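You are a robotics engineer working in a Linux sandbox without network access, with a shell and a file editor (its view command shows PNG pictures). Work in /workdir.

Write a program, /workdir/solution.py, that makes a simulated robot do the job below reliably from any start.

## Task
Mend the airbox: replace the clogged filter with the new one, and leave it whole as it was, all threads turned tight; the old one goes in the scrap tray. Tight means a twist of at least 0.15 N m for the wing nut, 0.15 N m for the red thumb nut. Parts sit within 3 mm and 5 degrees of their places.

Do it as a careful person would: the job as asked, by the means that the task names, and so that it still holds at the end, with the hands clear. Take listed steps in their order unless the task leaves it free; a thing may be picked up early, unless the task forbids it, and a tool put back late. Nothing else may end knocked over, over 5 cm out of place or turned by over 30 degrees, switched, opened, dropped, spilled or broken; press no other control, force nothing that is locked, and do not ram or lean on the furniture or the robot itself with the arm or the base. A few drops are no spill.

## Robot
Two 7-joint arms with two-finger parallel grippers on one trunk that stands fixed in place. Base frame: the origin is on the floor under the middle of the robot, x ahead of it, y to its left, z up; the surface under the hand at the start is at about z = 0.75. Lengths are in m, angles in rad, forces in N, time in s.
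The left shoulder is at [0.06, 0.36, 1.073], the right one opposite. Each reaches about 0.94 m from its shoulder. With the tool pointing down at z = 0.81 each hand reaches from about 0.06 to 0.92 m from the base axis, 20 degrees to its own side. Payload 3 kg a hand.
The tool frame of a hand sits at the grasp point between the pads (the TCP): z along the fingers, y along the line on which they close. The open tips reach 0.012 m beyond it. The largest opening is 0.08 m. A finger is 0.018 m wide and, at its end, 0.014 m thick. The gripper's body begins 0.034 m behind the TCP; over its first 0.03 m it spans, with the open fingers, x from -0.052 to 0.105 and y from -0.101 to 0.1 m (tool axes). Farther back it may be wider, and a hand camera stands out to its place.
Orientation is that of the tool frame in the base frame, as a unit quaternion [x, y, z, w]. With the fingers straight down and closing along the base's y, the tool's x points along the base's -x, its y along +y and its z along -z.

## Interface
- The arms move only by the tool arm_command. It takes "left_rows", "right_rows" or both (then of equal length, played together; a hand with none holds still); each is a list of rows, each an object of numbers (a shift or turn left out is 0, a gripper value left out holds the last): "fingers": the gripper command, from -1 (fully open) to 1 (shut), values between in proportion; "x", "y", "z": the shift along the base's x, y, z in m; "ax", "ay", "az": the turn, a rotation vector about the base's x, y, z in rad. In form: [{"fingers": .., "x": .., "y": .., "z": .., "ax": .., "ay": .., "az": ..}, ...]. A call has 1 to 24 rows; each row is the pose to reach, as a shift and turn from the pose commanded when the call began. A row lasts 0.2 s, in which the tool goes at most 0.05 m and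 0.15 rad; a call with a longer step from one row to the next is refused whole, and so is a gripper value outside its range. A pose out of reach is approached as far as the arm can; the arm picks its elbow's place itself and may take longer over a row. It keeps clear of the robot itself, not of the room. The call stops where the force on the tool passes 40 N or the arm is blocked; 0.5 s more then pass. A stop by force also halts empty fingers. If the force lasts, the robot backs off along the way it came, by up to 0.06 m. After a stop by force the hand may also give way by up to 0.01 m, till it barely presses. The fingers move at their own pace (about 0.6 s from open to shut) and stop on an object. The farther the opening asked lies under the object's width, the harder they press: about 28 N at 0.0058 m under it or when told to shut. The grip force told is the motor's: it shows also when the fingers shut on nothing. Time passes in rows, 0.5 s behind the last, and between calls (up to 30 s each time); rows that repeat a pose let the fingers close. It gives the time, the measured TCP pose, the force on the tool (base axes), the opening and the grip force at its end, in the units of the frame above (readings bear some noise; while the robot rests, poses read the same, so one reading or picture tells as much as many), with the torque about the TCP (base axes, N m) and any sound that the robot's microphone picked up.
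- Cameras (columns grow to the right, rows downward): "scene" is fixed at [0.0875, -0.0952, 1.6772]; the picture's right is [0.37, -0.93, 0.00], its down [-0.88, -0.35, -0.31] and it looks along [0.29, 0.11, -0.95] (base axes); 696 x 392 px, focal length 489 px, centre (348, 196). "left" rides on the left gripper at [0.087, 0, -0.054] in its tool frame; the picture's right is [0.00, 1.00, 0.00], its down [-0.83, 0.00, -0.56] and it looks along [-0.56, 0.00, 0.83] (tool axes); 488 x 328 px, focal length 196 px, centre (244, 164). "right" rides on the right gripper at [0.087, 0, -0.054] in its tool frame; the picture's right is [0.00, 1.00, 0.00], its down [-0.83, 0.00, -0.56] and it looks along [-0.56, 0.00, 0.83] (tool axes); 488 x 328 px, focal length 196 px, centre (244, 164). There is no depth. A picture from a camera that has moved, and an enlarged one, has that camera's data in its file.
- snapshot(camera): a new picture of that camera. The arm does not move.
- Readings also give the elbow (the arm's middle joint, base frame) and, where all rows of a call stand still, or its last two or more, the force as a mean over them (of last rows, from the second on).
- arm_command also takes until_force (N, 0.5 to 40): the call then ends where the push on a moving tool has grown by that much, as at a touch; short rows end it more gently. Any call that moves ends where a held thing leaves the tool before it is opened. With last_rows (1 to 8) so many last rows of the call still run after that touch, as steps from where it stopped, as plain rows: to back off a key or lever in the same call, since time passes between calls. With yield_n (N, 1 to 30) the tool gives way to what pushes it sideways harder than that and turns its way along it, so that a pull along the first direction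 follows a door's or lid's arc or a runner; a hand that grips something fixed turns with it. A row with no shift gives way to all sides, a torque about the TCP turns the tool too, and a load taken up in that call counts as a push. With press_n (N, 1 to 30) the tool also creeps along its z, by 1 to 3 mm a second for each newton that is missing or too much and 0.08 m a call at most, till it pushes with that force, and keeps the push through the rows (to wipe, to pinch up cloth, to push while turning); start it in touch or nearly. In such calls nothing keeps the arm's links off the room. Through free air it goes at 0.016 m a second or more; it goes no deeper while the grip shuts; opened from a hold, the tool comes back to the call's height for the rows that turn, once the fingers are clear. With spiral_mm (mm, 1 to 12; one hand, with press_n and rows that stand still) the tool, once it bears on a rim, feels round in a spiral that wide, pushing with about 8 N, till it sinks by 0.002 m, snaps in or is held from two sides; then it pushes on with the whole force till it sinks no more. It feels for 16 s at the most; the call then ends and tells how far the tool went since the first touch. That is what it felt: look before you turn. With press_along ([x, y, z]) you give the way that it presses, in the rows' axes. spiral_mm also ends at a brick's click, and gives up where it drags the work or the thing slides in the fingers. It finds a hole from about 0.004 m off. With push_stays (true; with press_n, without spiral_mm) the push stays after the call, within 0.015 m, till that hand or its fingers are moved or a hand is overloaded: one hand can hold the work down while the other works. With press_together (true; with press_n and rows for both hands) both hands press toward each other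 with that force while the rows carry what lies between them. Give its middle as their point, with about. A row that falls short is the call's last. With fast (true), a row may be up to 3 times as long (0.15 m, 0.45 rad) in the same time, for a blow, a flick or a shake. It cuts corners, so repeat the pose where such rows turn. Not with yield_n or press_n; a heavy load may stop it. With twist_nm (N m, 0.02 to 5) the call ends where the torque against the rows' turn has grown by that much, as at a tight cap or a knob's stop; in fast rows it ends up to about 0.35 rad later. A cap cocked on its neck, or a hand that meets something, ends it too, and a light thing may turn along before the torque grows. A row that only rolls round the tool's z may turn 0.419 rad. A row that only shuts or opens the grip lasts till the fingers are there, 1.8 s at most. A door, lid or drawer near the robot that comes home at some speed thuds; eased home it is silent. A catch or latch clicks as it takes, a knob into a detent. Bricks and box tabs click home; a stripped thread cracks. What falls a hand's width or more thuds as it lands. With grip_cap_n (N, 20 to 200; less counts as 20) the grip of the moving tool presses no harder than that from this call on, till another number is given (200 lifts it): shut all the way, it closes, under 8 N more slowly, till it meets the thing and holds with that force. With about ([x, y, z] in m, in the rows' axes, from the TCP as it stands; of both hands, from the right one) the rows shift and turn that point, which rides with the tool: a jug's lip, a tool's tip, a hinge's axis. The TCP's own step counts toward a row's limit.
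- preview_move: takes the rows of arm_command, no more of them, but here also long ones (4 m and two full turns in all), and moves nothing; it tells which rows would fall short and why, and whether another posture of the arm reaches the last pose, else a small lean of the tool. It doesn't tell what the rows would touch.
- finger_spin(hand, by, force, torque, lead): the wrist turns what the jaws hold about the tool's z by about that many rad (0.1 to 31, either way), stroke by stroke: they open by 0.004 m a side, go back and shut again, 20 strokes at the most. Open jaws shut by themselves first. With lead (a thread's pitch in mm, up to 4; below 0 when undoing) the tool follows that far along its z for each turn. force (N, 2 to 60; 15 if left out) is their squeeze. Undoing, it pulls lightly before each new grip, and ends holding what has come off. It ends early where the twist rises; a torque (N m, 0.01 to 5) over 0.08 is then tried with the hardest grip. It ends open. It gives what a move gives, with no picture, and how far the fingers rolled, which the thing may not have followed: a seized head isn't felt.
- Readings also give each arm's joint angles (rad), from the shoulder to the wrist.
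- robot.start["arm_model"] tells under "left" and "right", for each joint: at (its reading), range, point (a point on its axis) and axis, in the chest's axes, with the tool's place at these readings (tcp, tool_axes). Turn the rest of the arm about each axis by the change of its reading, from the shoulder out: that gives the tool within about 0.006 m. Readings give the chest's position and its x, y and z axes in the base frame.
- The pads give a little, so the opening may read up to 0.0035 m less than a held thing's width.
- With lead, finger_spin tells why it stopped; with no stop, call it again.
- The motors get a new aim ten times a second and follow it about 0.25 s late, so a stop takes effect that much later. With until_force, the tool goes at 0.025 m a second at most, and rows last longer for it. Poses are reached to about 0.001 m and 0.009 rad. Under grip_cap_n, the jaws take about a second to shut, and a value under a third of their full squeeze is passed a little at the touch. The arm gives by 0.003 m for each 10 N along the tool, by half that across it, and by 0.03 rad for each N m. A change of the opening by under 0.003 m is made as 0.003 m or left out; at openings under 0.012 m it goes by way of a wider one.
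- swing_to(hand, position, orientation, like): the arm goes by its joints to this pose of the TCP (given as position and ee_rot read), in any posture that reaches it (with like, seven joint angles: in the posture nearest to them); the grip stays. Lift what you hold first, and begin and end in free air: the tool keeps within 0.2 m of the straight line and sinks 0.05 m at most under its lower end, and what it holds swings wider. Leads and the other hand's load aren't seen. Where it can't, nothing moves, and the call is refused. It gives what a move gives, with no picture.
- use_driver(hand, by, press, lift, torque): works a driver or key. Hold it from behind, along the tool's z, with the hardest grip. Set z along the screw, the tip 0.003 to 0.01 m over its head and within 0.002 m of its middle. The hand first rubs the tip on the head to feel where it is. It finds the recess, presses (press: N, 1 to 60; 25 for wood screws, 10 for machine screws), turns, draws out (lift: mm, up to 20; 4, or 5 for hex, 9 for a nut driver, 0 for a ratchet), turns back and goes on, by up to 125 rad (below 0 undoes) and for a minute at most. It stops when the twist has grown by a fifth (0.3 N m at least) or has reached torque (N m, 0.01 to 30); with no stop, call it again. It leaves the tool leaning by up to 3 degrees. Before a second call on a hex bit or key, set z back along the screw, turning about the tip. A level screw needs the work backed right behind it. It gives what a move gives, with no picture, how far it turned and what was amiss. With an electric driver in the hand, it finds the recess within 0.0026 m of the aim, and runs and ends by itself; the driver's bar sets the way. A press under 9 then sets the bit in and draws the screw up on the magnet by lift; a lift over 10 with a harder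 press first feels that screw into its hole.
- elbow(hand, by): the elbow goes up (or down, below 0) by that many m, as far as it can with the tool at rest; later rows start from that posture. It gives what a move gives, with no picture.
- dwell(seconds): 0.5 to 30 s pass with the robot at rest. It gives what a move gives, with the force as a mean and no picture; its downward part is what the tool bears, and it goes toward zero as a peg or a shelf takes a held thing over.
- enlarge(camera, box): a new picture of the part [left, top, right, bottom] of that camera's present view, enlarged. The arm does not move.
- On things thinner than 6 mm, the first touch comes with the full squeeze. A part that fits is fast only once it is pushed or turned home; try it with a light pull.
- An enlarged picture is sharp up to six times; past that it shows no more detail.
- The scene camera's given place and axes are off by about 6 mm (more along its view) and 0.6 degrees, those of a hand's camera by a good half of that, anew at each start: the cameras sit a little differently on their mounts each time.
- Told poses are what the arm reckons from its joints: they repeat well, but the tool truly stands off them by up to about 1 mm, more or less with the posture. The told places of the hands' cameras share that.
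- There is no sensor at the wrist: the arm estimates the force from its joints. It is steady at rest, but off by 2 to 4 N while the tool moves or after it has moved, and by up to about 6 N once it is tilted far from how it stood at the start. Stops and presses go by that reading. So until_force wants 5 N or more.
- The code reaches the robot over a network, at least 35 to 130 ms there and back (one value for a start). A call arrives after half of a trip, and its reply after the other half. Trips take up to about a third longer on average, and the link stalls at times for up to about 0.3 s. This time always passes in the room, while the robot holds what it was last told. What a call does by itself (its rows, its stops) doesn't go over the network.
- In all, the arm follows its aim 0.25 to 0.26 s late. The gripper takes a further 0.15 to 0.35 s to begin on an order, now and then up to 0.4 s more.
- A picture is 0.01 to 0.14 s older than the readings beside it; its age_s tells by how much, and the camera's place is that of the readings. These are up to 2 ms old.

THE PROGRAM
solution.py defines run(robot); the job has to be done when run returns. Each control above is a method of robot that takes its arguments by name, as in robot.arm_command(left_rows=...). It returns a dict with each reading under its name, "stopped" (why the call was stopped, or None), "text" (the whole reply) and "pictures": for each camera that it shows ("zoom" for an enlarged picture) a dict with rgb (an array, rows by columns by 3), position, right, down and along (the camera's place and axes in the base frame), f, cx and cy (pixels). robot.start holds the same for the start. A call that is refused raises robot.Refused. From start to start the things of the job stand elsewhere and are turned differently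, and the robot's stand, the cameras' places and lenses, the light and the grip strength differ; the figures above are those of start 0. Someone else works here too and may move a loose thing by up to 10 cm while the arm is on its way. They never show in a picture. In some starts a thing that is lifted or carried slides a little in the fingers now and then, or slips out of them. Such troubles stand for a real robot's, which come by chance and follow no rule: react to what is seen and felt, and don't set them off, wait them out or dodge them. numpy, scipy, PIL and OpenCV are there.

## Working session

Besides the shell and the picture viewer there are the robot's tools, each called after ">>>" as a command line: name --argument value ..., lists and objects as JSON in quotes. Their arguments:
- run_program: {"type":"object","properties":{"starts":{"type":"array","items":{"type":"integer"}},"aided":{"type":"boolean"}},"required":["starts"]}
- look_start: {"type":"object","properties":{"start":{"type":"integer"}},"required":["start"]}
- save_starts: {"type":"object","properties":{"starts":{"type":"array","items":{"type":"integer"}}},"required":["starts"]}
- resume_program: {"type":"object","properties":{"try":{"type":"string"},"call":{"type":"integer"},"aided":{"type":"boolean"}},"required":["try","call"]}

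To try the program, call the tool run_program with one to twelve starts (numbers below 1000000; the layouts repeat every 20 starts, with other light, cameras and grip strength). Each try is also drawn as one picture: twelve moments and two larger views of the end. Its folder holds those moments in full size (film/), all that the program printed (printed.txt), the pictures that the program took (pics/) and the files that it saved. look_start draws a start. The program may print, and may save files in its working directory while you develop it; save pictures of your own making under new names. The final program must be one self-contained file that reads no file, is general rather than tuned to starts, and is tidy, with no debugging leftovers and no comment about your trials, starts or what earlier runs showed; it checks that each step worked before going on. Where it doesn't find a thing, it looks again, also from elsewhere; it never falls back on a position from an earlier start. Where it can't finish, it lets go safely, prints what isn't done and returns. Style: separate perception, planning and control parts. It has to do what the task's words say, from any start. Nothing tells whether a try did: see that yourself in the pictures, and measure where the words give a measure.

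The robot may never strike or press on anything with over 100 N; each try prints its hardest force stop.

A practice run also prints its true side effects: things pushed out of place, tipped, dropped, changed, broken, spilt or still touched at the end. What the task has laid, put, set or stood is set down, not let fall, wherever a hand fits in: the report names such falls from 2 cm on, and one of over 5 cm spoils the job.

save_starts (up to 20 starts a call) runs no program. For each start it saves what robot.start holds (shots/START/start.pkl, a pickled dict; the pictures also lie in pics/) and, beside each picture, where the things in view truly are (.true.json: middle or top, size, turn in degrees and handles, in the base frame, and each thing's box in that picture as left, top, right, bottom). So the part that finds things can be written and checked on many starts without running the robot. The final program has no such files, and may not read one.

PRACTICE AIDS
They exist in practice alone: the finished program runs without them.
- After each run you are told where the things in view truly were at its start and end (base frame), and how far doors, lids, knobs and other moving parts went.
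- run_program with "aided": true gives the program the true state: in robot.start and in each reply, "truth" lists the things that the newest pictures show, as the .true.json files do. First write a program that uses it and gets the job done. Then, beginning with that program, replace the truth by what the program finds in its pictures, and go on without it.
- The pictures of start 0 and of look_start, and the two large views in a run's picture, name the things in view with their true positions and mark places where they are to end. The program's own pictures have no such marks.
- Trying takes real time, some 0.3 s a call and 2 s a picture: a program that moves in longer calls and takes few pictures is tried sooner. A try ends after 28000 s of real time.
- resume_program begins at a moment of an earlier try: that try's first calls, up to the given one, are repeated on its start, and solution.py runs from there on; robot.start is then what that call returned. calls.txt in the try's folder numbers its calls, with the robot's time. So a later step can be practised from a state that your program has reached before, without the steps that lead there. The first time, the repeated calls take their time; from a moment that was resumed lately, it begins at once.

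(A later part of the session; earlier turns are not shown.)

```bash
cd /workdir && cat src/5_control.py
```

```text
# ----------------------------------------------------------------------------
# Control
# ----------------------------------------------------------------------------

FULL_OPENING = 0.08
ROLL_ROW = 0.405
WRIST_MIDDLE = -0.785
GIVE = 0.0003  # metres that the arm gives for each newton along the tool
ROLL_GIVE = 0.03  # radians that it gives for each newton metre


class Failure(Exception):
    """The job cannot go on."""


class Blocked(Failure):
    """There is no way to where the hand should go."""

    def __str__(self):
        return "no safe way for the hand"


class Slipped(Exception):
    """The held part has left the fingers."""


def steps(start, end, most):
    """Even steps from start (left out) to end."""
    return np.linspace(start, end, int(np.ceil(abs(end - start) / most)) + 1)[1:].tolist()


def finger_command(opening):
    return float(np.clip(1 - 2 * opening / FULL_OPENING, -1, 1))


class Arm:
    """One arm, with its last readings and the pose that it is commanded to (aim, aim_yaw)."""

    def __init__(self, robot, side):
        self.robot, self.side = robot, side
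        self.read(robot.start)
        self.aim, self.aim_yaw = self.pose, self.yaw

    def read(self, reply):
        def value(name):
            return np.array(reply[f"{self.side}_{name}"], float)

        self.pose = Pose(value("position"), Rotation.from_quat(value("ee_rot")).as_matrix())
        self.push, self.twist = value("contact_force")[2], value("moment")[2]
        self.opening, self.squeeze = float(value("grip_width")), float(value("grip_force"))
        self.stopped = reply.get("stopped")
        self.joints = q = value("joint angles")
        rough = (q[0] + q[2] - q[4] - q[6]) * (1 if self.side == "right" else -1)
        self.yaw = rough + wrap(self.pose.yaw - rough)
        self.middle_yaw = self.yaw + q[6] - WRIST_MIDDLE

    @property
    def place(self):
        """The aim as (x, y, z, yaw, pitch)."""
        pitch = pitch_of(self.aim)
        return np.r_[self.aim.p, self.aim_yaw, pitch * (abs(pitch) > 0.02)]

    def command(self, rows, goal, goal_yaw, **options):
        """Play the rows. True if they ran to their end."""
        self.read(self.robot.arm_command(**{f"{self.side}_rows": rows}, **options))
        self.aim, self.aim_yaw = goal, goal_yaw
        short = np.linalg.norm(self.pose.p - goal.p) > 0.012 or abs(self.yaw - goal_yaw) > 0.1
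        if self.stopped or short:
            self.aim, self.aim_yaw = self.pose, self.yaw
        return not (self.stopped or short)

    def wait(self, seconds):
        self.read(self.robot.dwell(seconds=seconds))

    def trust_readings(self):
        """In free air the hand stands at its aim: drop an aim that has strayed from the readings."""
        if np.abs(self.pose.p - self.aim.p).max() > 0.0013:
            self.aim, self.aim_yaw = self.pose, self.yaw

    def move(self, goal, step=0.035, **options):
        """Go straight to the place, in rows of at most step metres. True if nothing stopped the hand."""
        start, goal = self.place, np.asarray(goal, float)
        count = int(np.ceil(max(np.linalg.norm((goal - start)[:3]) / step, np.abs(goal - start)[3:].sum() / 0.135, 1)))
        places = np.linspace(start, goal, count + 1)[1:]
        for first in range(0, count, 20):
            rows = []
            for place in places[first:first + 20]:
                pose = hand_pose(place[:3], *place[3:])
                values = np.r_[pose.p - self.aim.p, turn_vector(pose.R @ self.aim.R.T)]
                rows.append(dict(zip(("x", "y", "z", "ax", "ay", "az"), values.tolist())))
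            if not self.command(rows, pose, place[3], **options):
                return False
        return True

    def settle_on(self, goal, **options):
        """Like move, but it makes up for how far the hand now stands beside its aim."""
        return self.move(goal + np.r_[np.clip(self.aim.p - self.pose.p, -0.0015, 0.0015), 0, 0], **options)

    def rise(self, height, step=0.015, **options):
        return self.move(raised(self.place, height), step, **options)

    def back_off(self, distance, step=0.015):
        return self.move(backed(self.place, distance), step)

    def roll(self, yaw):
        """Turn the hand about the upright through the TCP."""
        if self.place[4]:
            return self.move(np.r_[self.place[:3], yaw, self.place[4]])
        angle = yaw - self.aim_yaw
        rows = [{"az": a} for a in steps(0, angle, ROLL_ROW)]
        return abs(angle) < 1e-3 or self.command(rows, self.aim.moved(spin=(0, 0, angle)), yaw)

    @property
    def askew(self):
        """Has the upper arm wandered round its own axis? That costs reach."""
        return abs(self.joints[2]) > 1.0

    def keep_elbow_up(self):
        if abs(np.sin(self.joints[1]) * np.sin(self.joints[2])) > 0.12:
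            with suppress(self.robot.Refused):
                self.read(self.robot.elbow(hand=self.side, by=0.3))

    def straighten(self):
        """Go back to the posture with the elbow over the line from shoulder to hand. The hand strays a little on the way."""
        bearing = np.arctan2(*(self.aim.p[:2] - SHOULDER)[::-1])
        like = [bearing, 0, 0, self.joints[3], 0, self.joints[5], bearing - self.aim_yaw]
        try:
            self.read(self.robot.swing_to(hand=self.side, position=self.aim.p.tolist(), like=np.array(like).tolist(),
                                          orientation=Rotation.from_matrix(self.aim.R).as_quat().tolist()))
        except self.robot.Refused:
            return
        self.aim, self.aim_yaw = self.pose, self.yaw

    def grip(self, opening):
        self.command([{"fingers": finger_command(opening)}], self.aim, self.aim_yaw)

    def regrip(self, opening, position, yaw, sweep=0.0, lean=0.0):
        """Go to the position, open, roll to the yaw, shut, and then roll by the sweep, leaning with that force; all in one call."""
        shift = dict(zip("xyz", (position - self.aim.p).tolist()))
        back, sink = yaw - self.aim_yaw, lean * GIVE
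        rows = [shift, {**shift, "fingers": finger_command(opening)}]
        rows += [{**shift, "az": a} for a in steps(0, back, ROLL_ROW)]
        rows += [{**shift, "az": back, "fingers": 1}]
        rows += [{**shift, "z": shift["z"] - sink, "az": a} for a in steps(back, back + sweep, ROLL_ROW)]
        return self.command(rows, Pose(position - sink * UP, turn((0, 0, back + sweep)) @ self.aim.R), yaw + sweep)

    def twist_through(self, angles, lean=None):
        """Roll through the angles, while the hand leans on the work with that force or keeps its height."""
        sink = 0.0 if lean is None else self.aim.p[2] - self.pose.p[2] + lean * GIVE
        return self.command([{"az": a, "z": -sink} for a in angles], self.aim.moved(-sink * UP, (0, 0, angles[-1])),
                            self.aim_yaw + angles[-1])

    def ease_off(self):
        """Stop leaning on the work."""
        self.twist_through([0.0], 0)

    def felt_twist(self):
        """The torque against a clockwise roll, but for an offset: from its reading and from how far the wrist lags."""
        return (self.twist + 2 * (self.yaw - self.aim_yaw) / ROLL_GIVE) / 3

    def feel_in(self):
        """Feel round with what the hand holds, which bears on a rim, until it sinks in."""
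        self.command([{}, {}], self.aim, self.aim_yaw, press_n=8, spiral_mm=3)
        self.aim, self.aim_yaw = self.pose, self.yaw


class Pilot:
    """Moves the working hand clear of all that is known, and watches over what it holds."""

    def __init__(self, arm, world):
        self.arm, self.world = arm, world

    def grips(self, part):
        """Do the fingers stand on something that may be the part?"""
        if part.spread:
            return abs(self.arm.opening - part.width) < 0.0035
        return 0.004 < self.arm.opening < part.ready - 0.004

    def checked(self, went):
        """Pass on how a move ended, unless the held part is gone."""
        part = self.world.held
        if part and not (self.grips(part) and (part.spread or self.arm.squeeze > 10)):
            self.arm.wait(1.5)
            if not self.grips(part):
                raise Slipped
        return went

    def follow(self, way):
        """Go from place to place, in short legs between which the elbow is kept up."""
        arm = self.arm
        for corner in way:
            if np.linalg.norm(corner[:3] - arm.aim.p) < 0.01 and abs(corner[3] - arm.aim_yaw) > 0.5 and not arm.place[4]:
                if not self.checked(arm.roll(corner[3])):
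                    return False
            start = arm.place
            leg = 0.08 if max(abs(start[4]), abs(corner[4])) > 0.15 else 0.36
            length = max(np.linalg.norm((corner - start)[:3]), np.abs(corner - start)[3:].sum() / 4.5)
            for share in steps(0, 1, leg / length) if length > 0.0005 else ():
                if not self.checked(arm.move(start + share * (corner - start), step=0.03)):
                    return False
                arm.keep_elbow_up()
                arm.trust_readings()
        return True

    def try_travel(self, goal):
        """Go to the place over or round all that is known. False if there is no way."""
        arm, world, goal = self.arm, self.world, np.array(goal, float)
        if (np.abs(goal - arm.place) < (0.012, 0.012, 0.012, 0.1, 0.1)).all() and self.follow([goal]):
            return True
        for margin in (0.015, 0.03, 0.05):
            way = route(world, world.obstacles(), hand_balls(arm.opening, world.held, world.hold), arm.place, goal, margin)
            if way is None:
                return False
            if self.follow(way):
                return True
        return False

    def start_afresh(self):
        """Go up into free air and straighten the arm there."""
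        if not self.try_travel(free_air(self.world)):
            self.checked(self.arm.rise(0.04, until_force=15))
            self.try_travel(free_air(self.world))
        if self.arm.pose.p[2] > BENCH + 0.2:
            self.arm.straighten()
            note("straightened", self.arm.joints)

    def travel_to_any(self, goals):
        """Go to the first of the places to which there is a way. Gives its number."""
        for afresh in (False, True):
            if afresh:
                self.start_afresh()
            for k, goal in enumerate(goals):
                if self.try_travel(goal):
                    return k
        raise Blocked

    def travel(self, goal):
        self.travel_to_any([goal])
```

```bash
cd /workdir && sed -n 278,372p src/6_job.py
```

```text
        raise Failure(f"the hand did not get round the {part.name}")

    def pick(self, part):
        arm, world, failed = self.arm, self.world, []
        for _ in range(4):
            self.reach_for(part, failed)
            arm.grip(part.width + 0.009 if part.spread else 0.0)
            if self.pilot.grips(part):
                under_studs = BENCH + MIDDLE_STUD_TOP - part.model.lowest(part.pose)
                lift = max(0.025, (under_studs + 0.012) * world.over_box(part.pose.p))
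                self.in_doubt = part.pose.tilt > 0.15 or abs(arm.opening - part.width) > 0.0035
                world.take(part, gripped(part, arm.pose.inverse() * part.pose))
                self.pilot.checked(arm.back_off(lift, step=0.012))
                return
            failed.append(arm.place)
            arm.grip(part.ready)
            arm.back_off(HOVER)
            self.eyes.hunt(part)
        raise Failure(f"the {part.name} could not be gripped")

    def let_go(self, level):
        """Open the fingers and rise. The part is taken to stand upright on the level, where it was left."""
        arm, world = self.arm, self.world
        part, pose = world.held, arm.pose * world.hold
        part.pose, world.held = Pose.level(*pose.p[:2], level, pose.yaw), None
        arm.grip(0.008 if part.spread else part.ready)
        arm.rise(HOVER)

    def gap_over(self, level):
        return self.world.held.model.lowest(self.arm.pose * self.world.hold) - level

    def press_down(self, level):
        """Lower the held part until it bears. Gives how far it then is over the level."""
        arm, checked = self.arm, self.pilot.checked
        if self.gap_over(level) < 0.006 or checked(arm.rise(0.004 - self.gap_over(level), 0.005, until_force=7)):
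            checked(arm.rise(-0.0045 - self.gap_over(level), 0.0013, until_force=6))
        return self.gap_over(level)

    def set_down(self, point, yaw, tolerance=0.004):
        """Set the held part down on the point, and see how it lies. True if it stands there as it was set."""
        arm, world = self.arm, self.world
        part = world.held
        self.pilot.travel(raised(setting_place(part, world.hold, point, yaw), HOVER))
        measured = self.eyes.measure_hold(self.eyes.view())
        self.pilot.travel(raised(setting_place(part, world.hold, point, yaw), 0.035))
        gap = self.press_down(point[2])
        if gap > tolerance:
            self.pilot.checked(arm.rise(0.01))
            gap = self.press_down(point[2])
        note("down", part, gap, arm.place.round(3).tolist(), (arm.pose * world.hold).tilt)
        if gap > tolerance:
            self.pilot.checked(arm.rise(HOVER))
            raise Blocked
        sure = measured and not self.in_doubt and gap < 0.004 and abs(upright_pitch(world.hold)) < 0.3
        self.let_go(point[2])
        if sure:
            return self.eyes.locate(part)
        if not self.eyes.examine(part, part.middle):
            self.eyes.hunt(part)
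        return False

    def park(self, avoid=()):
        """Set the held part down on a free spot. True if it stands there."""
        part, tried = self.world.held, []
        while len(tried) < 4 and (spot := plan_parking(self.world, [*avoid, *tried])):
            try:
                return self.set_down(*spot, tolerance=0.004 + 0.007 * len(tried))
            except Blocked:
                tried.append((spot[0], 0.07))
        raise Failure(f"there is no room to put the {part.name} down")

    def scrap(self):
        """Set the held part into the tray. True if it is seen in there."""
        world, eyes = self.world, self.eyes
        part, tray = world.held, world.tray
        for _ in range(4):
            self.pilot.travel((*tray.pose.p[:2], BENCH + 0.11, 0, 0))
            try:
                if eyes.locate(tray):
                    self.set_down(tray.pose.p + 0.004 * UP, 0.0)
                    eyes.locate(tray)
                    return world.in_tray(part)
            except Blocked:
                if world.held is None:
                    raise
        raise Failure(f"the {part.name} does not go into the tray")

    def aim_at_stud(self):
        """Bring the held part over its stud, and measure both. Gives the stud's tip, or None if the part hides too much."""
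        world, eyes = self.world, self.eyes
        part = world.held
        for _ in range(5):
            box = world.housing.pose
            over = world.stud_tip(part) + (box.R @ (0.08, 0, 0.05) if part is world.cover else 0.025 * UP)
            self.pilot.travel((*over + world.hold.p[2] * UP, box.yaw, 0))
```

```bash
cd /workdir && cat src/4_planning.py
```

```text
# ----------------------------------------------------------------------------
# Planning. A place of the hand is (x, y, z, yaw, pitch).
# ----------------------------------------------------------------------------

SHOULDER = np.array([0.06, -0.36])
WRIST = 0.207  # behind the TCP
REACH = (0.275, 0.79)  # of the wrist from the shoulder, seen from above
EASY_REACH = (0.335, 0.75)
LAST_JOINT = (-3.45, 1.9)
LEANS = (-0.58, 0.88)  # the pitches at which the hand clears a flat top that its fingertips touch
CAMERA = np.array([0.087, 0, -0.054])  # in the tool frame
HOVER = 0.045
# The motorbike's crash bar, from the bench's front left corner; heights are over the bench.
CRASH_BAR = np.array([(0.45, -0.71, 0.195), (0.38, -0.745, 0.196), (0.335, -0.81, 0.22), (0.26, -0.86, 0.26),
                      (0.195, -0.91, 0.32), (0.167, -0.90, 0.41), (0.175, -0.886, 0.48), (0.217, -0.877, 0.53),
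                      (0.29, -0.87, 0.555), (0.49, -0.85, 0.55)])
WORK_AREA = (0.6, -1.0)  # how far back and to the right of that corner the hand may go


class Thing:
    """Something on the bench, and where it was last seen. The hand keeps clear of its bulk."""

    def __init__(self, name, model, bulk=None):
        self.name, self.model, self.bulk = name, model, bulk or model.solids
        self.pose = None

    def distance(self, points, pose=None):
        local = (pose or self.pose).local(points)
        return np.min([solid.distance(local) for solid in self.bulk], axis=0)

    @property
    def middle(self):
        return self.pose.apply(self.model.middle)


class Part(Thing):
    """A thing that has a seat in the housing. With the TCP grip_z over its underside, the jaws go from ready to width."""

    def __init__(self, name, model, seat, grip_z, ready, width, flat_sided=False):
        super().__init__(name, model)
        self.seat, self.grip_z, self.ready, self.width, self.flat_sided = seat, grip_z, ready, width, flat_sided

    @property
    def spread(self):
        """Is it held from inside?"""
        return self.ready < self.width

    def usual_hold(self):
        """Its pose in the tool frame when it is taken just right."""
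        return Pose((0, 0, self.grip_z), DOWN)


class Slope:
    """The leaflet's leaning face, and all behind it."""

    @staticmethod
    def distance(q):
        ahead = -0.818 * (q[..., 0] + 0.094) + 0.575 * q[..., 2]
        return corner_distance(np.stack([ahead, np.abs(q[..., 1]) - 0.21, q[..., 2] - 0.265], -1))


class World:
    """All that is known about the bench: what stands where, what is in the box and what is in the hand."""

    def __init__(self):
        self.corner = None
        studs = [Cylinder(0.005, 0, top, (0, y)) for y, top in ((-STUD_Y, SIDE_STUD_TOP), (0, MIDDLE_STUD_TOP), (STUD_Y, SIDE_STUD_TOP))]
        spouts = [Box((0, -0.02 * side, 0.012), (0.098 * side, -0.066 * side, 0.058)) for side in (-1, 1)]
        self.housing = Thing("housing", housing_model(), [Box((-0.072, -0.105, 0), (0.072, 0.105, RIM)), *spouts, *studs])
        self.tray = Thing("scrap tray", tray_model())
        self.leaflet = Thing("leaflet", leaflet_model(), [Slope()])
        self.cover = Part("cover", cover_model(), (0, 0, RIM), 0.02, 0.074, 0.054)
        self.thumb_nuts = [Part(f"{side} thumb nut", thumb_nut_model(), (0, y, 0.074), 0.016, 0.036, 0.023)
                           for side, y in (("right", -STUD_Y), ("left", STUD_Y))]
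        self.wing_nut = Part("wing nut", wing_nut_model(), (0, 0, 0.077), 0.0155, 0.046, 0.0333, flat_sided=True)
        self.plate = Part("end plate", plate_model(), (0, 0, 0.062), 0.017, 0.044, 0.0253)
        self.old_filter = Part("clogged filter", filter_model(), (0, 0, 0.004), 0.059, 0.011, 0.021)
        self.new_filter = Part("new filter", filter_model("yellow"), (0, 0, 0.004), 0.059, 0.011, 0.021)
        self.nuts = [*self.thumb_nuts, self.wing_nut]
        self.parts = [*self.nuts, self.cover, self.plate, self.old_filter, self.new_filter]
        self.inside = []
        self.held = self.hold = None

    @property
    def box(self):
        """What tells the box's place: the cover while it is on, else the housing."""
        return self.cover if self.cover in self.inside else self.housing

    def obstacles(self, but=None):
        """(thing, pose) of all that stands somewhere."""
        return [(thing, thing.pose) for thing in [self.housing, self.tray, self.leaflet] + self.parts
                if thing.pose is not None and thing is not but]

    def crash_bar(self):
        return self.corner.apply(np.vstack([np.linspace(a, b, 3) for a, b in zip(CRASH_BAR, CRASH_BAR[1:])]))

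    def seat(self, part):
        return self.housing.pose * Pose(part.seat)

    def stud_tip(self, part):
        """The tip of the stud that the part goes onto; for the cover, the point between two of them."""
        side = part is self.cover or part in self.thumb_nuts
        return np.r_[self.seat(part).p[:2], BENCH + (SIDE_STUD_TOP if side else MIDDLE_STUD_TOP)]

    def on_its_stud(self, part):
        slack = 0.022 if part.spread else 0.004
        tip = self.stud_tip(part)
        return part.pose.tilt < 0.2 and np.linalg.norm((part.pose.p - tip)[:2]) < slack and part.pose.p[2] < tip[2]

    def in_tray(self, part):
        return np.abs(self.tray.pose.local(part.pose.p)).max() < 0.025

    def over_box(self, point):
        return bool((np.abs(self.housing.pose.local(point)[:2]) < (0.07, 0.105)).all())

    def first_hit(self, eye, target, but):
        """The first point on the way from the eye to the target that lies on a thing, and that thing; else the target and None."""
        points = np.linspace(eye, target, 150)
        touches = [(thing.distance(points, pose) < 0.002, thing) for thing, pose in self.obstacles(but)]
        k, thing = min(((touch.argmax(), thing) for touch, thing in touches if touch.any()), key=lambda hit: hit[0], default=(-1, None))
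        return points[k], thing

    def top_near(self, point, radius, but):
        """The height of the tallest thing within the radius of the upright through the point."""
        return max([BENCH] + [pose.apply(thing.model.hull)[:, 2].max() for thing, pose in self.obstacles(but) if thing is not self.leaflet
                              and np.linalg.norm((pose.p - point)[:2]) < radius + thing.model.radius])

    def has_room_for(self, part, point):
        """Could the part's middle be at the point: on the bench, and in no other part?"""
        x, y, z = self.corner.local(point)
        return -0.02 < x < WORK_AREA[0] and WORK_AREA[1] < y < 0.02 and z > -0.01 and all(
            thing.distance(point, pose) > 0 and np.linalg.norm(thing.middle - point) > 0.3 * thing.model.height
            for thing, pose in self.obstacles(part) if thing is not self.housing)

    def could_lie(self, part, pose):
        """Has the part room at the pose, with no wall or stud of the housing going through it?"""
        tops = self.housing.model.edges[0]
        uprights = (tops[:, None] - np.arange(0.006, 0.066, 0.003)[:, None] * UP).reshape(-1, 3)
        pierced = np.any(part.model.solids[0].contains(pose.local(self.housing.pose.apply(uprights)) * (1.15, 1.15, 1), 0.0))
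        seated = np.linalg.norm((pose.p - self.stud_tip(part))[:2]) < 0.006 and pose.tilt < 0.2
        return (seated or part in self.nuts or not pierced) and self.has_room_for(part, pose.apply(part.model.middle))

    def put_inside(self, part, pose=None):
        part.pose = pose or self.seat(part)
        self.inside.append(part)

    def update(self, thing, pose):
        """Note where a thing stands. The housing and the parts in it go together."""
        if thing is self.housing or thing is self.box:
            housing = Pose.level(*pose.p[:2], BENCH, self.housing.pose.yaw + wrap(pose.yaw - self.housing.pose.yaw, np.pi))
            for part in self.inside:
                part.pose = housing * self.housing.pose.inverse() * part.pose
            self.housing.pose = housing
        if thing is not self.housing:
            thing.pose = pose

    def found(self, part, pose):
        """Note how a part lies that was lost, taking it to have turned as little as may be. It counts as inside if it is on its stud."""
        if abs(wrap(pose.yaw - part.pose.yaw)) > np.pi / 2:
            pose = pose * Pose.level(0, 0, 0, np.pi)
        self.inside, part.pose = [other for other in self.inside if other is not part], pose
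        if self.on_its_stud(part):
            self.put_inside(part, Pose.level(*pose.p, pose.yaw))

    def take(self, part, hold):
        """The part is in the fingers from now on, at the pose hold in the tool frame."""
        self.held, self.hold, part.pose = part, hold, None
        if part in self.inside:
            self.inside.remove(part)


def hand_axes(places):
    return Rotation.from_euler("ZY", places[..., 3:]).as_matrix() @ DOWN


def raised(places, height):
    return np.asarray(places, float) + (0, 0, height, 0, 0)


def backed(places, distance):
    """The places moved back along the fingers."""
    return np.concatenate([places[..., :3] - distance * hand_axes(places)[..., 2], places[..., 3:]], -1)


def tip_depth(pitch):
    """How far the fingertips reach under the TCP."""
    return 0.012 * np.cos(pitch) + 0.009 * np.abs(np.sin(pitch))


def upright_pitch(hold):
    """The hand's pitch at which a part in that hold stands upright."""
    axis = DOWN @ hold.R[:, 2]
    return -np.arctan2(axis[0], axis[2])


def gripped(part, hold):
    """The hold once the fingers have centred the part and squared it to themselves."""
    upright = turn((0, np.arctan2(-hold.R[0, 2], -hold.R[2, 2]), 0)) @ DOWN
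    roll = Pose(R=upright.T @ hold.R).yaw if part.model.symmetry else 0.0
    axes = upright @ turn((roll - wrap(roll, np.pi / 2) * part.flat_sided) * UP)
    return Pose(hold.apply(part.grip_z * UP) * (1, 0, 1) - axes @ (part.grip_z * UP), axes)


def fit_for_stud(part, hold):
    """Does a hand that stands about upright and square hold the part as it has to go into the box?"""
    twist = wrap((Pose(R=DOWN) * hold).yaw, np.pi) if part.model.symmetry else 0.0
    return abs(upright_pitch(hold)) < 0.26 and abs(twist) < 0.35


def hand_balls(opening, load=None, hold=None):
    """Balls (tool frame: x, y, z, radius) that fill the hand, the wrist and the points of a load."""
    balls = [(x, side * (opening / 2 + out), z, radius) for side in (-1, 1) for x in (-0.003, 0.003)
             for out, z, radius in ((0.007, 0.005, 0.0075), (0.01, -0.008, 0.01), (0.016, -0.022, 0.012))]
    across = (-0.1, -0.066, -0.033, 0, 0.033, 0.066, 0.1)
    balls += [(x, y, z, 0.0) for y in across for x, z in ((-0.033, -0.034), (0, -0.034), (0.033, -0.034), (-0.053, -0.048), (-0.053, -0.085), (0.04, -0.085))]
    balls += [(x, y, z, 0.0) for y in (-0.022, 0.022) for x, z in ((0.062, -0.039), (0.09, -0.044), (0.105, -0.058), (0.105, -0.085))]
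    balls += [(0, 0, z, radius) for z, radius in ((-0.14, 0.085), (-0.2, 0.07), (-0.26, 0.075), (-0.33, 0.075))]
    if load is not None:
        low, high = load.model.hull.min(0), load.model.hull.max(0)
        xs, ys = (np.linspace(a, b, int((b - a) / 0.025) + 2) for a, b in zip(low[:2], high[:2]))
        points = np.array([(x, y, 0) for x in xs for y in ys])
        points[:, :2] *= np.minimum(1, load.model.radius / (np.linalg.norm(points, axis=1) + 1e-9))[:, None]
        balls += [(*p, 0.0) for p in (hold or load.usual_hold()).apply(points)]
    return np.array(balls)


def wrist_from_shoulder(places):
    return backed(places, WRIST)[..., :2] - SHOULDER


def within_reach(places):
    """Can the arm stand at each place without stretching out, folding up, flipping its wrist or rolling to a limit?"""
    way, fingers = wrist_from_shoulder(places), hand_axes(places)[:, :2, 2]
    radius = np.linalg.norm(way, axis=1)
    outward = (fingers * way).sum(1) / radius
    leftward = (fingers[:, 1] * way[:, 0] - fingers[:, 0] * way[:, 1]) / radius
    bend = 0.15 + 1.3 * (radius - REACH[0]) - outward
    roll = np.arctan2(way[:, 1], way[:, 0]) - places[:, 3]
    rolls = np.array([roll, roll - np.arctan2(leftward, bend)])
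    return (radius > REACH[0]) & (radius < REACH[1]) & (bend > 0) & (rolls.min(0) > LAST_JOINT[0]) & (rolls.max(0) < LAST_JOINT[1])


def cramp(places):
    """How much nearer to the shoulder the wrist is at each place than the arm likes; a leaning hand needs more room."""
    return np.maximum(0.33 + 0.15 * np.abs(places[:, 4]) - np.linalg.norm(wrist_from_shoulder(places), axis=1), 0)


def clearance(world, obstacles, balls, places):
    """The least gap between the hand at each place and anything that it must not touch; -1 out of reach."""
    gaps = np.full(len(places), -1.0)
    reached = within_reach(places) if len(places) else []
    if not np.any(reached):
        return gaps
    points = places[reached, None, :3] + balls[:, :3] @ hand_axes(places[reached]).transpose(0, 2, 1)
    body = balls[:, 2] < -0.03
    x, y, z = np.moveaxis(world.corner.local(points), -1, 0)
    near = np.min([np.where(body, 3 * z, 1.0), WORK_AREA[0] - x, y - WORK_AREA[1]], axis=0)
    for thing, pose in obstacles:
        close = np.linalg.norm(places[reached, :2] - pose.p[:2], axis=1) < thing.model.radius + 0.22
        near[close] = np.minimum(near[close], thing.distance(points[close], pose))
    near[:, body] = np.minimum(near[:, body], cKDTree(world.crash_bar()).query(points[:, body])[0] - 0.026)
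    gaps[reached] = (near - balls[:, 3]).min(1)
    return gaps


def least_clearance(world, obstacles, balls, stages):
    """For each of several ways, the least clearance at its stages; stages[k] holds the k-th place of every way."""
    gaps = clearance(world, obstacles, balls, stages[0])
    for places in stages[1:]:
        free = gaps > 0
        gaps[free] = np.minimum(gaps[free], clearance(world, obstacles, balls, places[free]))
    return gaps


def along(corners):
    """Close-set places on the lines through the corners."""
    return np.vstack([np.linspace(a, b, int(max(np.linalg.norm((b - a)[:3]) / 0.012, np.abs(b - a)[3:].max() / 0.12)) + 2)
                      for a, b in zip(corners, corners[1:])])


def route(world, obstacles, balls, start, goal, margin=0.015):
    """Places from start to goal, as low as is safe: up, across and down. None if there is no way."""
    start, goal = np.array(start, float), np.array(goal, float)
    across = np.array([start[1] - goal[1], goal[0] - start[0], 0, 0, 0])
    across /= np.linalg.norm(across) + 1e-9
    heights = np.arange(max(start[2], goal[2]), max(start[2], goal[2], BENCH + 0.27) + 0.001, 0.012)
    for end in (start, goal):
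        gaps = clearance(world, obstacles, balls, np.array([np.r_[end[:2], z, end[3:]] for z in heights]).reshape(-1, 5))
        blocked = (gaps < 0) & (np.cumsum(gaps >= 0) > 0 if end is start else True)
        heights = heights[np.cumsum(blocked) == 0]
    leaning = abs(start[4]) + abs(goal[4]) > 0.15 or abs(start[3] - goal[3]) > 1
    options = [(z + 0.7 * abs(bend) + 0.03 * abs(turned - 0.5), z, bend, turned) for z in heights
               for bend in (0, -0.04, 0.04, -0.08, 0.08, -0.14, 0.14) for turned in ((0.5, 0, 1) if leaning else (0.5,))]
    best = (-np.inf, None)
    for _, z, bend, turned in sorted(options):
        middle = np.r_[((start + goal) / 2 + bend * across)[:3], (start + turned * (goal - start))[3:]]
        corners = [np.r_[c[:2], z, c[3:]] for c in ([start, goal] if bend == 0 and turned == 0.5 else [start, middle, goal])]
        gap = clearance(world, obstacles, balls, along(corners)[1:]).min()
        if gap >= margin:
            return corners + [goal]
        best = max(best, (gap - 0.001 * abs(bend) - 0.001 * z, corners + [goal]), key=lambda b: b[0])
    return best[1] if best[0] > 0.001 else None


def free_air(world):
    """A high place before the box at which the upper arm leans well back."""
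    way = world.housing.pose.p[:2] - SHOULDER
    return np.r_[SHOULDER + 0.39 * way / np.linalg.norm(way), BENCH + 0.24, 0, 0]


def grip_place(part, point, yaw, pitch):
    """The hand's place at the point, with the fingertips clear of what the part lies on."""
    return np.r_[point[:2], max(point[2], part.model.lowest(part.pose) + tip_depth(pitch) + 0.0015), yaw, pitch]


def grip_yaws(part):
    """The yaws at which the fingers close square to the part's axis and suit its shape."""
    x, y, axis = part.pose.R.T
    if part.flat_sided:
        lines = [v for v in (y, x) if abs(v[2]) < 0.72]
    elif np.hypot(*axis[:2]) > 0.15:
        lines = [np.cross(UP, axis)]
    else:
        return part.pose.yaw + np.arange(-36, 37) * np.pi / 12
    return [np.arctan2(-v[0], v[1]) + k * np.pi for v in lines for k in range(-1, 3)]


PITCHES = {0.0, -0.2, 0.2, -0.4, 0.4, 0.6, 0.75, *LEANS, -0.8, 1.1, 1.3}


def square_grips(world, part):
    """Hand places square to the part, and their costs.

    Best is a grip that holds the part upright under an upright hand; next best one from which it can be stood up.
    """
    options = []
    for yaw in grip_yaws(part):
        axis = turn(-yaw * UP) @ part.pose.R[:, 2]
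        tilt = np.arctan2(axis[0], axis[2])
        twist = abs(wrap(yaw - part.pose.yaw, 2 * np.pi if part is world.cover else np.pi)) * bool(part.model.symmetry)
        for pitch in PITCHES | {round(float(np.clip(tilt, -0.8, 1.3)), 2)}:
            lean = wrap(pitch - tilt)
            left_over = abs(lean - np.clip(lean, *LEANS))
            if abs(lean) < 0.3 if part.spread else left_over == 0 or part in world.nuts:
                cost = 0.3 * abs(lean) + left_over + 0.1 * (twist > 0.1) + 0.02 * twist
                options.append((grip_place(part, part.pose.apply(part.grip_z * UP), yaw, pitch), cost))
    return options


def any_grips(world, part):
    """Hand places that take a nut anyhow, down to a pinch with the tips, only to fetch it out into the open; and their costs."""
    return [(grip_place(part, hand_pose(part.middle, yaw, pitch).apply((aside, 0, -short)), yaw, pitch), 0.1 * abs(pitch) + 15 * (abs(aside) + short))
            for yaw, pitch, aside, short in product(np.arange(-15, 31) * np.pi / 18, PITCHES, (0, -0.005, 0.005), (0, 0.004, 0.008))
            if part in world.nuts]


def plan_grips(world, part, failed=(), without=None):
    """The hand's places for taking the part, with their clearances, best first; as if the thing named were not there."""
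    if part in world.inside:
        bearing = np.arctan2(*(part.pose.p[:2] - SHOULDER)[::-1])
        yaw = bearing + wrap(part.pose.yaw - bearing, np.pi) if part.flat_sided else world.housing.pose.yaw
        return [(grip_place(part, part.pose.apply(part.grip_z * UP), yaw, 0.0), 0.0)]
    obstacles = [(thing, pose) for thing, pose in world.obstacles(but=part) if thing is not without]
    grips = []
    for rank, kind in enumerate((square_grips, any_grips)):
        if options := kind(world, part):
            places, costs = (np.array(column) for column in zip(*options))
            gaps = least_clearance(world, obstacles, hand_balls(part.ready), [raised(places, 0.004), backed(places, 0.025), backed(places, HOVER)])
            costs += 3 * rank + 0.002 * np.abs(places[:, 3]) - np.minimum(gaps, 0.03) + 30 * np.maximum(0.006 - gaps, 0) + 2 * cramp(places)
            for place in failed:
                costs += 2.0 * (np.abs(places - place)[:, 3:].max(1) < 0.15)
            grips += [(cost, place, gap) for cost, place, gap in zip(costs, places, gaps) if gap > 0.001]
        if len(grips) > len(failed) + 1:
            break
    return [(place, gap) for _, place, gap in sorted(grips, key=lambda grip: grip[0])]


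def in_the_way(world, part):
    """The loose part whose removal would give the hand most room at this one, or None."""
    room = {other: max((gap for _, gap in plan_grips(world, part, without=other)), default=0) for other in world.parts
            if other is not part and other not in world.inside and not world.in_tray(other) and plan_grips(world, other)}
    return max((other for other in room if room[other] > 0), key=room.get, default=None)


def stands_free(world, part):
    """Does the part stand upright on the bench, where an upright hand gets at it?"""
    grips = plan_grips(world, part)
    return part.pose.tilt < 0.05 and abs(part.pose.p[2] - BENCH) < 0.002 and bool(grips) and grips[0][0][4] == 0 and grips[0][1] > 0.008


def setting_place(part, hold, point, yaw):
    """The hand's place that sets the held part on the point, as upright as the hand can lean."""
    pitch = np.clip(upright_pitch(hold), *LEANS)
    pitch *= abs(pitch) > 0.025
    pose = hand_pose((0, 0, 0), yaw, pitch) * hold
    return np.r_[point[:2] - pose.p[:2], point[2] + max(-part.model.lowest(pose), tip_depth(pitch)), yaw, pitch]


def parking_places(world, part, hold):
    """Hand places that would set the part on the bench within easy reach, and the part's gaps to the bench's edges."""
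    height, _, pitch = setting_place(part, hold, np.zeros(3), 0.0)[2:]
    twist = (hand_pose((0, 0, 0), 0, pitch) * hold).yaw
    places = np.array([(x, y, height, yaw) for x in np.arange(0.035, 0.38, 0.015) for y in np.arange(-0.9, -0.03, 0.015)
                       for yaw in np.arange(-3, 6, 0.5 if part is world.cover else 1) * np.pi / 6])
    c, s = np.abs(np.cos(places[:, 3] + twist)), np.abs(np.sin(places[:, 3] + twist))
    half_x, half_y = np.abs(part.model.hull[:, :2]).max(0)
    edge_gap = np.minimum(places[:, 0] - np.minimum(c * half_x + s * half_y, part.model.radius),
                          -places[:, 1] - np.minimum(s * half_x + c * half_y, part.model.radius))
    places = np.c_[world.corner.apply(places[:, :3]), places[:, 3] + world.corner.yaw, np.full(len(places), pitch)]
    radius = np.linalg.norm(places[:, :2] - SHOULDER, axis=1)
    keep = (edge_gap > -0.005) & (radius > EASY_REACH[0]) & (radius < EASY_REACH[1]) & within_reach(places)
    return places[keep], edge_gap[keep], twist


def plan_parking(world, avoid=()):
    """A free spot on the bench for the held part that leaves room for larger parts still to come.

    It keeps out of the circles (point, radius) to avoid. Gives the point and the hand's yaw there, or None.
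    """
    box, taken = world.housing.pose, []
    to_come = [p for p in (world.cover, world.plate) if p.model.radius > world.held.model.radius and p in world.inside]
    for part in to_come * (world.new_filter not in world.inside) + [world.held]:
        hold = world.hold if part is world.held else part.usual_hold()
        places, edge_gap, twist = parking_places(world, part, hold)
        obstacles = world.obstacles() + taken
        spots = np.c_[places[:, :2], np.full(len(places), BENCH + 0.002)]
        room = np.min([thing.distance(spots, pose) for thing, pose in obstacles], axis=0)
        keep = (room > np.abs(part.model.hull[:, :2]).max(0).min() + 0.006) & (np.abs(world.tray.pose.local(spots)).max(1) > 0.06)
        for point, radius in avoid:
            keep &= np.linalg.norm(places[:, :2] - point[:2], axis=1) > radius
        places, edge_gap = places[keep], edge_gap[keep]
        balls = hand_balls(part.ready, part, hold)
        gap = least_clearance(world, obstacles, balls, [raised(places, height) for height in (0.002, 0.055, 0.11)])
        way = places[:, :2] - SHOULDER
        bar_gap = cKDTree(world.crash_bar()[:, :2]).query(places[:, :2])[0]
        wanted_edge_gap = 0.02 if part is world.cover else 0.11 - part.model.radius
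        cost = (0.4 * np.linalg.norm(places[:, :2] - box.p[:2], axis=1) + 400 * np.maximum(0.035 - gap, 0) ** 2
                + 40 * np.maximum(wanted_edge_gap - edge_gap, 0) ** 2 + 10 * np.maximum(0.2 - bar_gap, 0) ** 2
                + 0.015 * np.abs(wrap(places[:, 3] + twist * (part is world.cover))) + 2 * cramp(places)
                + 0.2 * np.abs(places[:, 4] * np.cos(places[:, 3] - np.arctan2(way[:, 1], way[:, 0]))))
        for k in [k for k in np.argsort(cost) if gap[k] > 0.006][:120:6]:
            if route(world, obstacles, balls, free_air(world), raised(places[k], HOVER)):
                if part is world.held:
                    return np.r_[hand_pose(places[k, :3], *places[k, 3:]).apply(hold.p)[:2], BENCH], places[k, 3]
                taken.append((part, Pose.level(*places[k, :2], BENCH, places[k, 3])))
                break
    return None


def plan_lookouts(world, thing, point, heights):
    """Clear hand places from which the camera looks down on the point, from well apart, best first."""
    stands = np.array(list(product(np.arange(-3, 7) * np.pi / 6, heights, (0.2, 0.5, 0.85))))
    yaw, height, slant = stands.T
    beyond = CAMERA[0] - slant * (height - CAMERA[2])
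    places = np.c_[point + np.c_[beyond * np.cos(yaw), beyond * np.sin(yaw), height], yaw, 0 * yaw]
    gaps = clearance(world, world.obstacles(), hand_balls(0.05), places)
    eyes = places[:, :3] + hand_axes(places) @ CAMERA
    hidden = np.array([np.linalg.norm(world.first_hit(eye, point, thing)[0] - point) for eye in eyes])
    cost = height / 2 + 0.06 * np.abs(slant - 0.5) + 0.01 * np.abs(yaw) - 2 * np.minimum(gaps, 0.03) + 3 * hidden + 2 * cramp(places)
    chosen = []
    for k in np.argsort(cost):
        if gaps[k] > 0.012 and all(np.linalg.norm((eyes[k] - eyes[j])[:2]) > 0.7 * heights[0] for j in chosen):
            chosen.append(k)
    return list(places[chosen])


def plan_search(world, thing):
    """Hand places from which to look for a lost thing, each with the point that it looks at: its last place, then all over the bench."""
    last = np.r_[thing.pose.p[:2], BENCH + 0.02]
    middles = world.corner.apply([(x, y, 0.02) for x in (0.08, 0.28) for y in (-0.08, -0.3, -0.52, -0.74)])
    for point, count in [(last, 3)] + [(middle, 1) for middle in sorted(middles, key=lambda m: np.linalg.norm(m - last))]:
        for place in plan_lookouts(world, thing, point, (0.2, 0.25))[:count]:
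            yield place, point
```

```bash
cd /workdir && cat dev/ed.py dev/build.sh dev/spy.py dev/sum.py dev/tw.py; cat src/1_geometry.py
```

```text
import os; os.chdir('/workdir')
G,M,V,P,C,J=['src/'+f for f in ('1_geometry.py','2_models.py','3_perception.py','4_planning.py','5_control.py','6_job.py')]
def sub(path, old, new, count=1):
    s = open(path).read()
    assert old in s, (path, old[:60])
    open(path, 'w').write(s.replace(old, new, count))
def block(path, start, end, new):
    s = open(path).read(); a = s.index(start); b = s.index(end, a + 1)
    open(path, 'w').write(s[:a] + new + s[b:])
cd /workdir; cat src/[1-9]_*.py dev/spy.py $1 > solution.py; python3 -c "import solution"


# ---- dev only ----
import pickle, traceback, time
np.set_printoptions(precision=2, suppress=True, linewidth=200)
class Spy:
    def __init__(s, robot):
        s.r = robot; s.start = robot.start; s.Refused = robot.Refused; s.n = 0; s.truth = robot.start.get('truth') or []; s.f = open('log.txt', 'w'); s.t = 0; s.T = {}
    def log(s, *a): print(*a, file=s.f, flush=True)
    def __getattr__(s, name):
        def call(**kw):
            s.n += 1
            r = getattr(s.r, name)(**kw)
            for p in (r.get('pictures') or {}).values(): p['tag'] = s.n
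            if 'truth' in r and name == 'snapshot':
                s.truth = r['truth']; stale(s)
                for t in s.truth:
                    if 'centre' in t and any(k in t['name'] for k in ('tray', 'leaflet', 'filter housing')):
                        o = s.T.get(t['name'])
                        if o and np.abs(np.subtract(o['centre'], t['centre'])).max() > 0.008: s.log('   MOVED', s.n, t['name'], o['centre'], o['yaw'], t['centre'], t['yaw'])
                        s.T[t['name']] = t
            if 'right_position' in r and 'left_rows' not in kw:
                s.t = r['t']; o = {k: v for k, v in kw.items() if not k.endswith('rows')}
                g = lambda k: r['right_' + k]
                s.log(f"  c{s.n} t{r['t']:.0f} n{len(kw.get('right_rows', []))} {o or ''} p{g('position')} y{Pose(R=Rotation.from_quat(g('ee_rot')).as_matrix()).yaw:.2f} F{g('contact_force')} Mz{g('moment')[2]} w{g('grip_width')} g{g('grip_force')} q{g('joint angles')[1]:.1f},{g('joint angles')[2]:.1f}", short(r['stopped']), r.get('heard') or '')
            return r
        return call
STALE = set(); LOST = [None]
def stale(s):
    w = JOB.world
    for th in w.parts + [w.tray, w.housing]:
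        if th.pose is None: continue
        t = truth_of(th, th.pose.p)
        if t and ('thumb' not in th.name or sum('thumb' in x['name'] for x in s.truth) == 2):
            d = np.linalg.norm(np.array(t['centre'][:2]) - th.pose.p[:2]); key = (th.name, round(t['centre'][0], 2), round(t['centre'][1], 2))
            if d > 0.022 and not (th.pose.p[2] == BENCH and th is LOST[0]) and key not in STALE: STALE.add(key); s.log(f'STALE c{s.n}', th.name, th.pose.p[:2], '->', t['centre'], t['yaw'], t['tilt'])
STATES = {}
def checkpoint(k):
    w = JOB.world; pk = lambda p: p and (p.p.tolist(), p.R.tolist())
    STATES[k] = dict(n=SPY.n, t=SPY.t, things={t.name: pk(t.pose) for t in w.parts + [w.housing, w.tray, w.leaflet]}, corner=pk(w.corner), inside=[p.name for p in w.inside],
                     error=pk(JOB.camera.error), aim=pk(JOB.arm.aim), aim_yaw=float(JOB.arm.aim_yaw))
    pickle.dump(STATES, open('states.pkl', 'wb'))
def restore(st):
    w = JOB.world; T = {t.name: t for t in w.parts + [w.housing, w.tray, w.leaflet]}; un = lambda p: p and Pose(*p)
    for n, p in st['things'].items(): T[n].pose = un(p)
    w.corner, w.inside, JOB.camera.error, JOB.arm.aim, JOB.arm.aim_yaw = un(st['corner']), [T[n] for n in st['inside']], un(st['error']), un(st['aim']), st['aim_yaw']
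def short(t):
    import re
    return 'STOP ' + re.sub(r'stopped in |\(right hand\)|the | on tool', '', t)[:60] if t else ''
SPY = None; REC = []
KEY = {'cover': 'cover', 'housing': 'filter housing', 'scrap tray': 'scrap tray'}
def truth_of(thing, near):
    key = KEY.get(thing.name, 'thumb' if 'thumb' in thing.name else thing.name)
    c = [t for t in SPY.truth if key in t['name'] and 'centre' in t]
    return min(c, key=lambda t: np.linalg.norm(np.array(t['centre'])[:2] - near[:2]), default=None)
def note(what, *a, peek=False):
    out = []; thing = None
    if what == 'STEP': checkpoint(a[0])
    if what == "SLIPPED": LOST[0] = a[0]
    if what == "grip": LOST[0] = None
    for x in a:
        if isinstance(x, Thing): thing = x; out.append(x.name)
        elif isinstance(x, Pose) and thing is not None and x is a[1]:
            t = truth_of(thing, x.p); mid = x.apply((0.014 * (thing.name == "housing"), 0, (thing.model.height if thing.name != "housing" else .09) / 2))
            out.append(f"at{np.round(x.p, 4).tolist()} yaw{np.degrees(x.yaw):.1f}" + (f" err{(mid - t['centre']) * 1000} tyaw{t['yaw'] + 90} tilt{t['tilt']}" if t else ''))
        elif isinstance(x, Pose): out.append(f"p{x.p * 1000} r{np.degrees(turn_vector(x.R @ DOWN))}")
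        elif isinstance(x, float): out.append(f"{x:.4f}")
        else: out.append(str(x))
    if peek and SPY.start.get('truth') is not None:
        SPY.snapshot(camera='right'); t = truth_of(thing, JOB.arm.pose.p); h = truth_of(JOB.world.housing, JOB.arm.pose.p)
        out.append(f"T{t and (t['centre'], t['yaw'], t['tilt'])} H{h and (h['centre'][:2], h['yaw'])}")
    SPY.log(f"{what} c{SPY.n}", *out)
_vi = View.__init__
def _view_init(self, picture, *a, **k):
    _vi(self, picture, *a, **k)
    if 'tag' in picture:
        names = {id(t.model): t.name for t in JOB.world.parts + [JOB.world.housing, JOB.world.tray, JOB.world.leaflet]}
        pk = lambda L: [(names.get(id(m), 'fingers'), p.p, p.R) for m, p in L]
        REC.append(dict(tag=picture['tag'], err=(JOB.camera.error.p, JOB.camera.error.R), opening=JOB.arm.opening, riders=pk(self.riders), others=pk(self.blockers[len(self.riders):]), truth=SPY.truth))
View.__init__ = _view_init
_ji = Job.__init__
def _job_init(self, robot):
    global JOB
    JOB = self; _ji(self, robot)
Job.__init__ = _job_init
_run = run
def run(robot):
    global SPY
    SPY = Spy(robot); t0 = time.process_time()
    try: _run(SPY)
    except Exception:
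        SPY.log(traceback.format_exc()); print(traceback.format_exc()[-300:])
    pickle.dump(REC, open('views.pkl', 'wb')); print(f'cpu {time.process_time() - t0:.0f}')
import sys,glob,re
for d in sorted(glob.glob(f'runs/{sys.argv[1]}_start*'),key=lambda d:int(d.split('start')[1])):
    L=open(d+'/log.txt').read().splitlines(); o=[]
    for l in L:
        w=l.split()
        if not w: continue
        name=''.join(x[0] for x in w[2:4] if x[0].isalpha() and not x.startswith('at['))
        if w[0]=='straightened': o.append('S')
        elif w[0]=='INJECT': o.append('\n    INJ')
        elif w[0]=='SLIPPED': o.append(f"SLIP:{name}{w[1]}")
        elif w[0]=='HUNT': o.append(f"H:{name}{w[1]}")
        elif w[0]=='MAKE': o.append(l)
        elif w[0]=='clues': o.append(f"cl{l.split(' T')[0].count('], [')+1-l.count(' [] ')}")
        elif w[0]=='examined':
            m=re.search(r'err\[(.*?)\] tyaw\S+ tilt(\d+) ([\d.]+)',l); e=m and max(abs(float(x)) for x in m[1].split())
            o.append(f"ex{w[1]}({w[-1][:4]}"+(f" e{e:.0f} t{float(m[3])*57.3:.0f}/{m[2]})" if m else ')'))
        elif w[0] in('STALE','MOVED'): o.append(f"{w[0]}:{name}{w[1]}")
        elif 'Error' in l or l.startswith(('solution.','Failure','Blocked','__main__')): o.append('\n    !! '+l.strip()[:150])
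        elif w[0]=='STEP': step=w[2]
        elif w[0]=='sight' and float(w[-1])<.48: o.append(f'low:{name}{w[1]}={w[-1][:4]}')
        elif w[0]=='hold':
            s=float(re.search(r' ([-\d.]+) p\[',l).group(1))
            if s<.5: o.append(f'lowhold:{name}{w[1]}={s:.2f}')
        elif w[0]=='fit' and float(re.search(r' (-?0\.\d{4}) ',l).group(1))>.002: o.append(f'miss:{name}{w[1]}')
        elif w[0]=='felt': o.append(f'felt={float(re.search(r" (-?0\.\d{4}) ",l).group(1))*1e3:.1f}')
        elif w[0]=='done': o.append(f'{name}={float(re.search(r" (-?[0-9.]+)( T|$)",l).group(1)):.2f}')
        elif 'passed' in l or 'blocked' in l: o.append('HARD'+w[0])
    print(d.split('_')[1],' '.join(o),'| step',step)
import sys,re
L=open(f'runs/{sys.argv[1]}/log.txt').read().splitlines(); o=[]
for l in L:
    if l.startswith('step'):
        m=re.match(r'step c(\d+) (.*?) (-?\d+\.\d+) (-?\d+\.\d+) (-?\d+\.\d+) (-?\d+\.\d+) (\d+\.\d+)(.*)',l)
        t=re.search(r'T\(\[(.*?)\], ([-\d.]+), \d+\) H\(\[(.*?)\], ([-\d.]+)',m[8])
        o.append(f"{float(m[3]):.1f}:{float(m[4])*100:.0f}/{float(m[6]):.0f}/{float(m[7])*1e4%100:.0f}"+(f"[{float(t[2]):.0f},{float(t[4]):.0f}]" if t else ''))
    elif l.startswith('done'): print(l[:40],'|',' '.join(o[-int(sys.argv[2]):]),'\n'); o=[]
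from contextlib import suppress
from functools import partial
from itertools import product

import cv2
import numpy as np
from scipy.spatial import cKDTree
from scipy.spatial.transform import Rotation

# ----------------------------------------------------------------------------
# Geometry
# ----------------------------------------------------------------------------


def turn(vector):
    """Rotation matrix of a rotation vector."""
    return cv2.Rodrigues(np.asarray(vector, float))[0]


def turn_vector(matrix):
    return Rotation.from_matrix(matrix).as_rotvec()


def wrap(angle, period=2 * np.pi):
    return (angle + period / 2) % period - period / 2


class Pose:
    """A rigid frame: origin p, axes as the columns of R."""

    def __init__(self, p=(0, 0, 0), R=None):
        self.p = np.array(p, float)
        self.R = np.eye(3) if R is None else np.array(R, float)

    @staticmethod
    def level(x, y, z, yaw=0.0):
        return Pose((x, y, z), turn((0, 0, yaw)))

    def __mul__(self, other):
        return Pose(self.p + self.R @ other.p, self.R @ other.R)

    def inverse(self):
        return Pose(-self.R.T @ self.p, self.R.T)

    def apply(self, points):
        return np.asarray(points, float) @ self.R.T + self.p

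    def local(self, points):
        return (np.asarray(points, float) - self.p) @ self.R

    def moved(self, shift=(0, 0, 0), spin=(0, 0, 0)):
        """Shifted along, and turned in place about, the outer axes."""
        return Pose(self.p + shift, turn(spin) @ self.R)

    @property
    def yaw(self):
        """Heading of the y axis, 0 along the outer y."""
        return float(np.arctan2(-self.R[0, 1], self.R[1, 1]))

    @property
    def tilt(self):
        return float(np.arccos(np.clip(self.R[2, 2], -1, 1)))


DOWN = np.diag([-1.0, 1.0, -1.0])
UP = np.array([0.0, 0.0, 1.0])


def hand_pose(position, yaw, pitch=0.0):
    """Fingers down, rolled to the yaw and pitched about their closing line; a pitch over 0 raises the camera."""
    return Pose(position, turn((0, 0, yaw)) @ turn((0, pitch, 0)) @ DOWN)


def pitch_of(hand):
    return float(np.arctan2(hand.R[2, 0], -hand.R[2, 2]))
```

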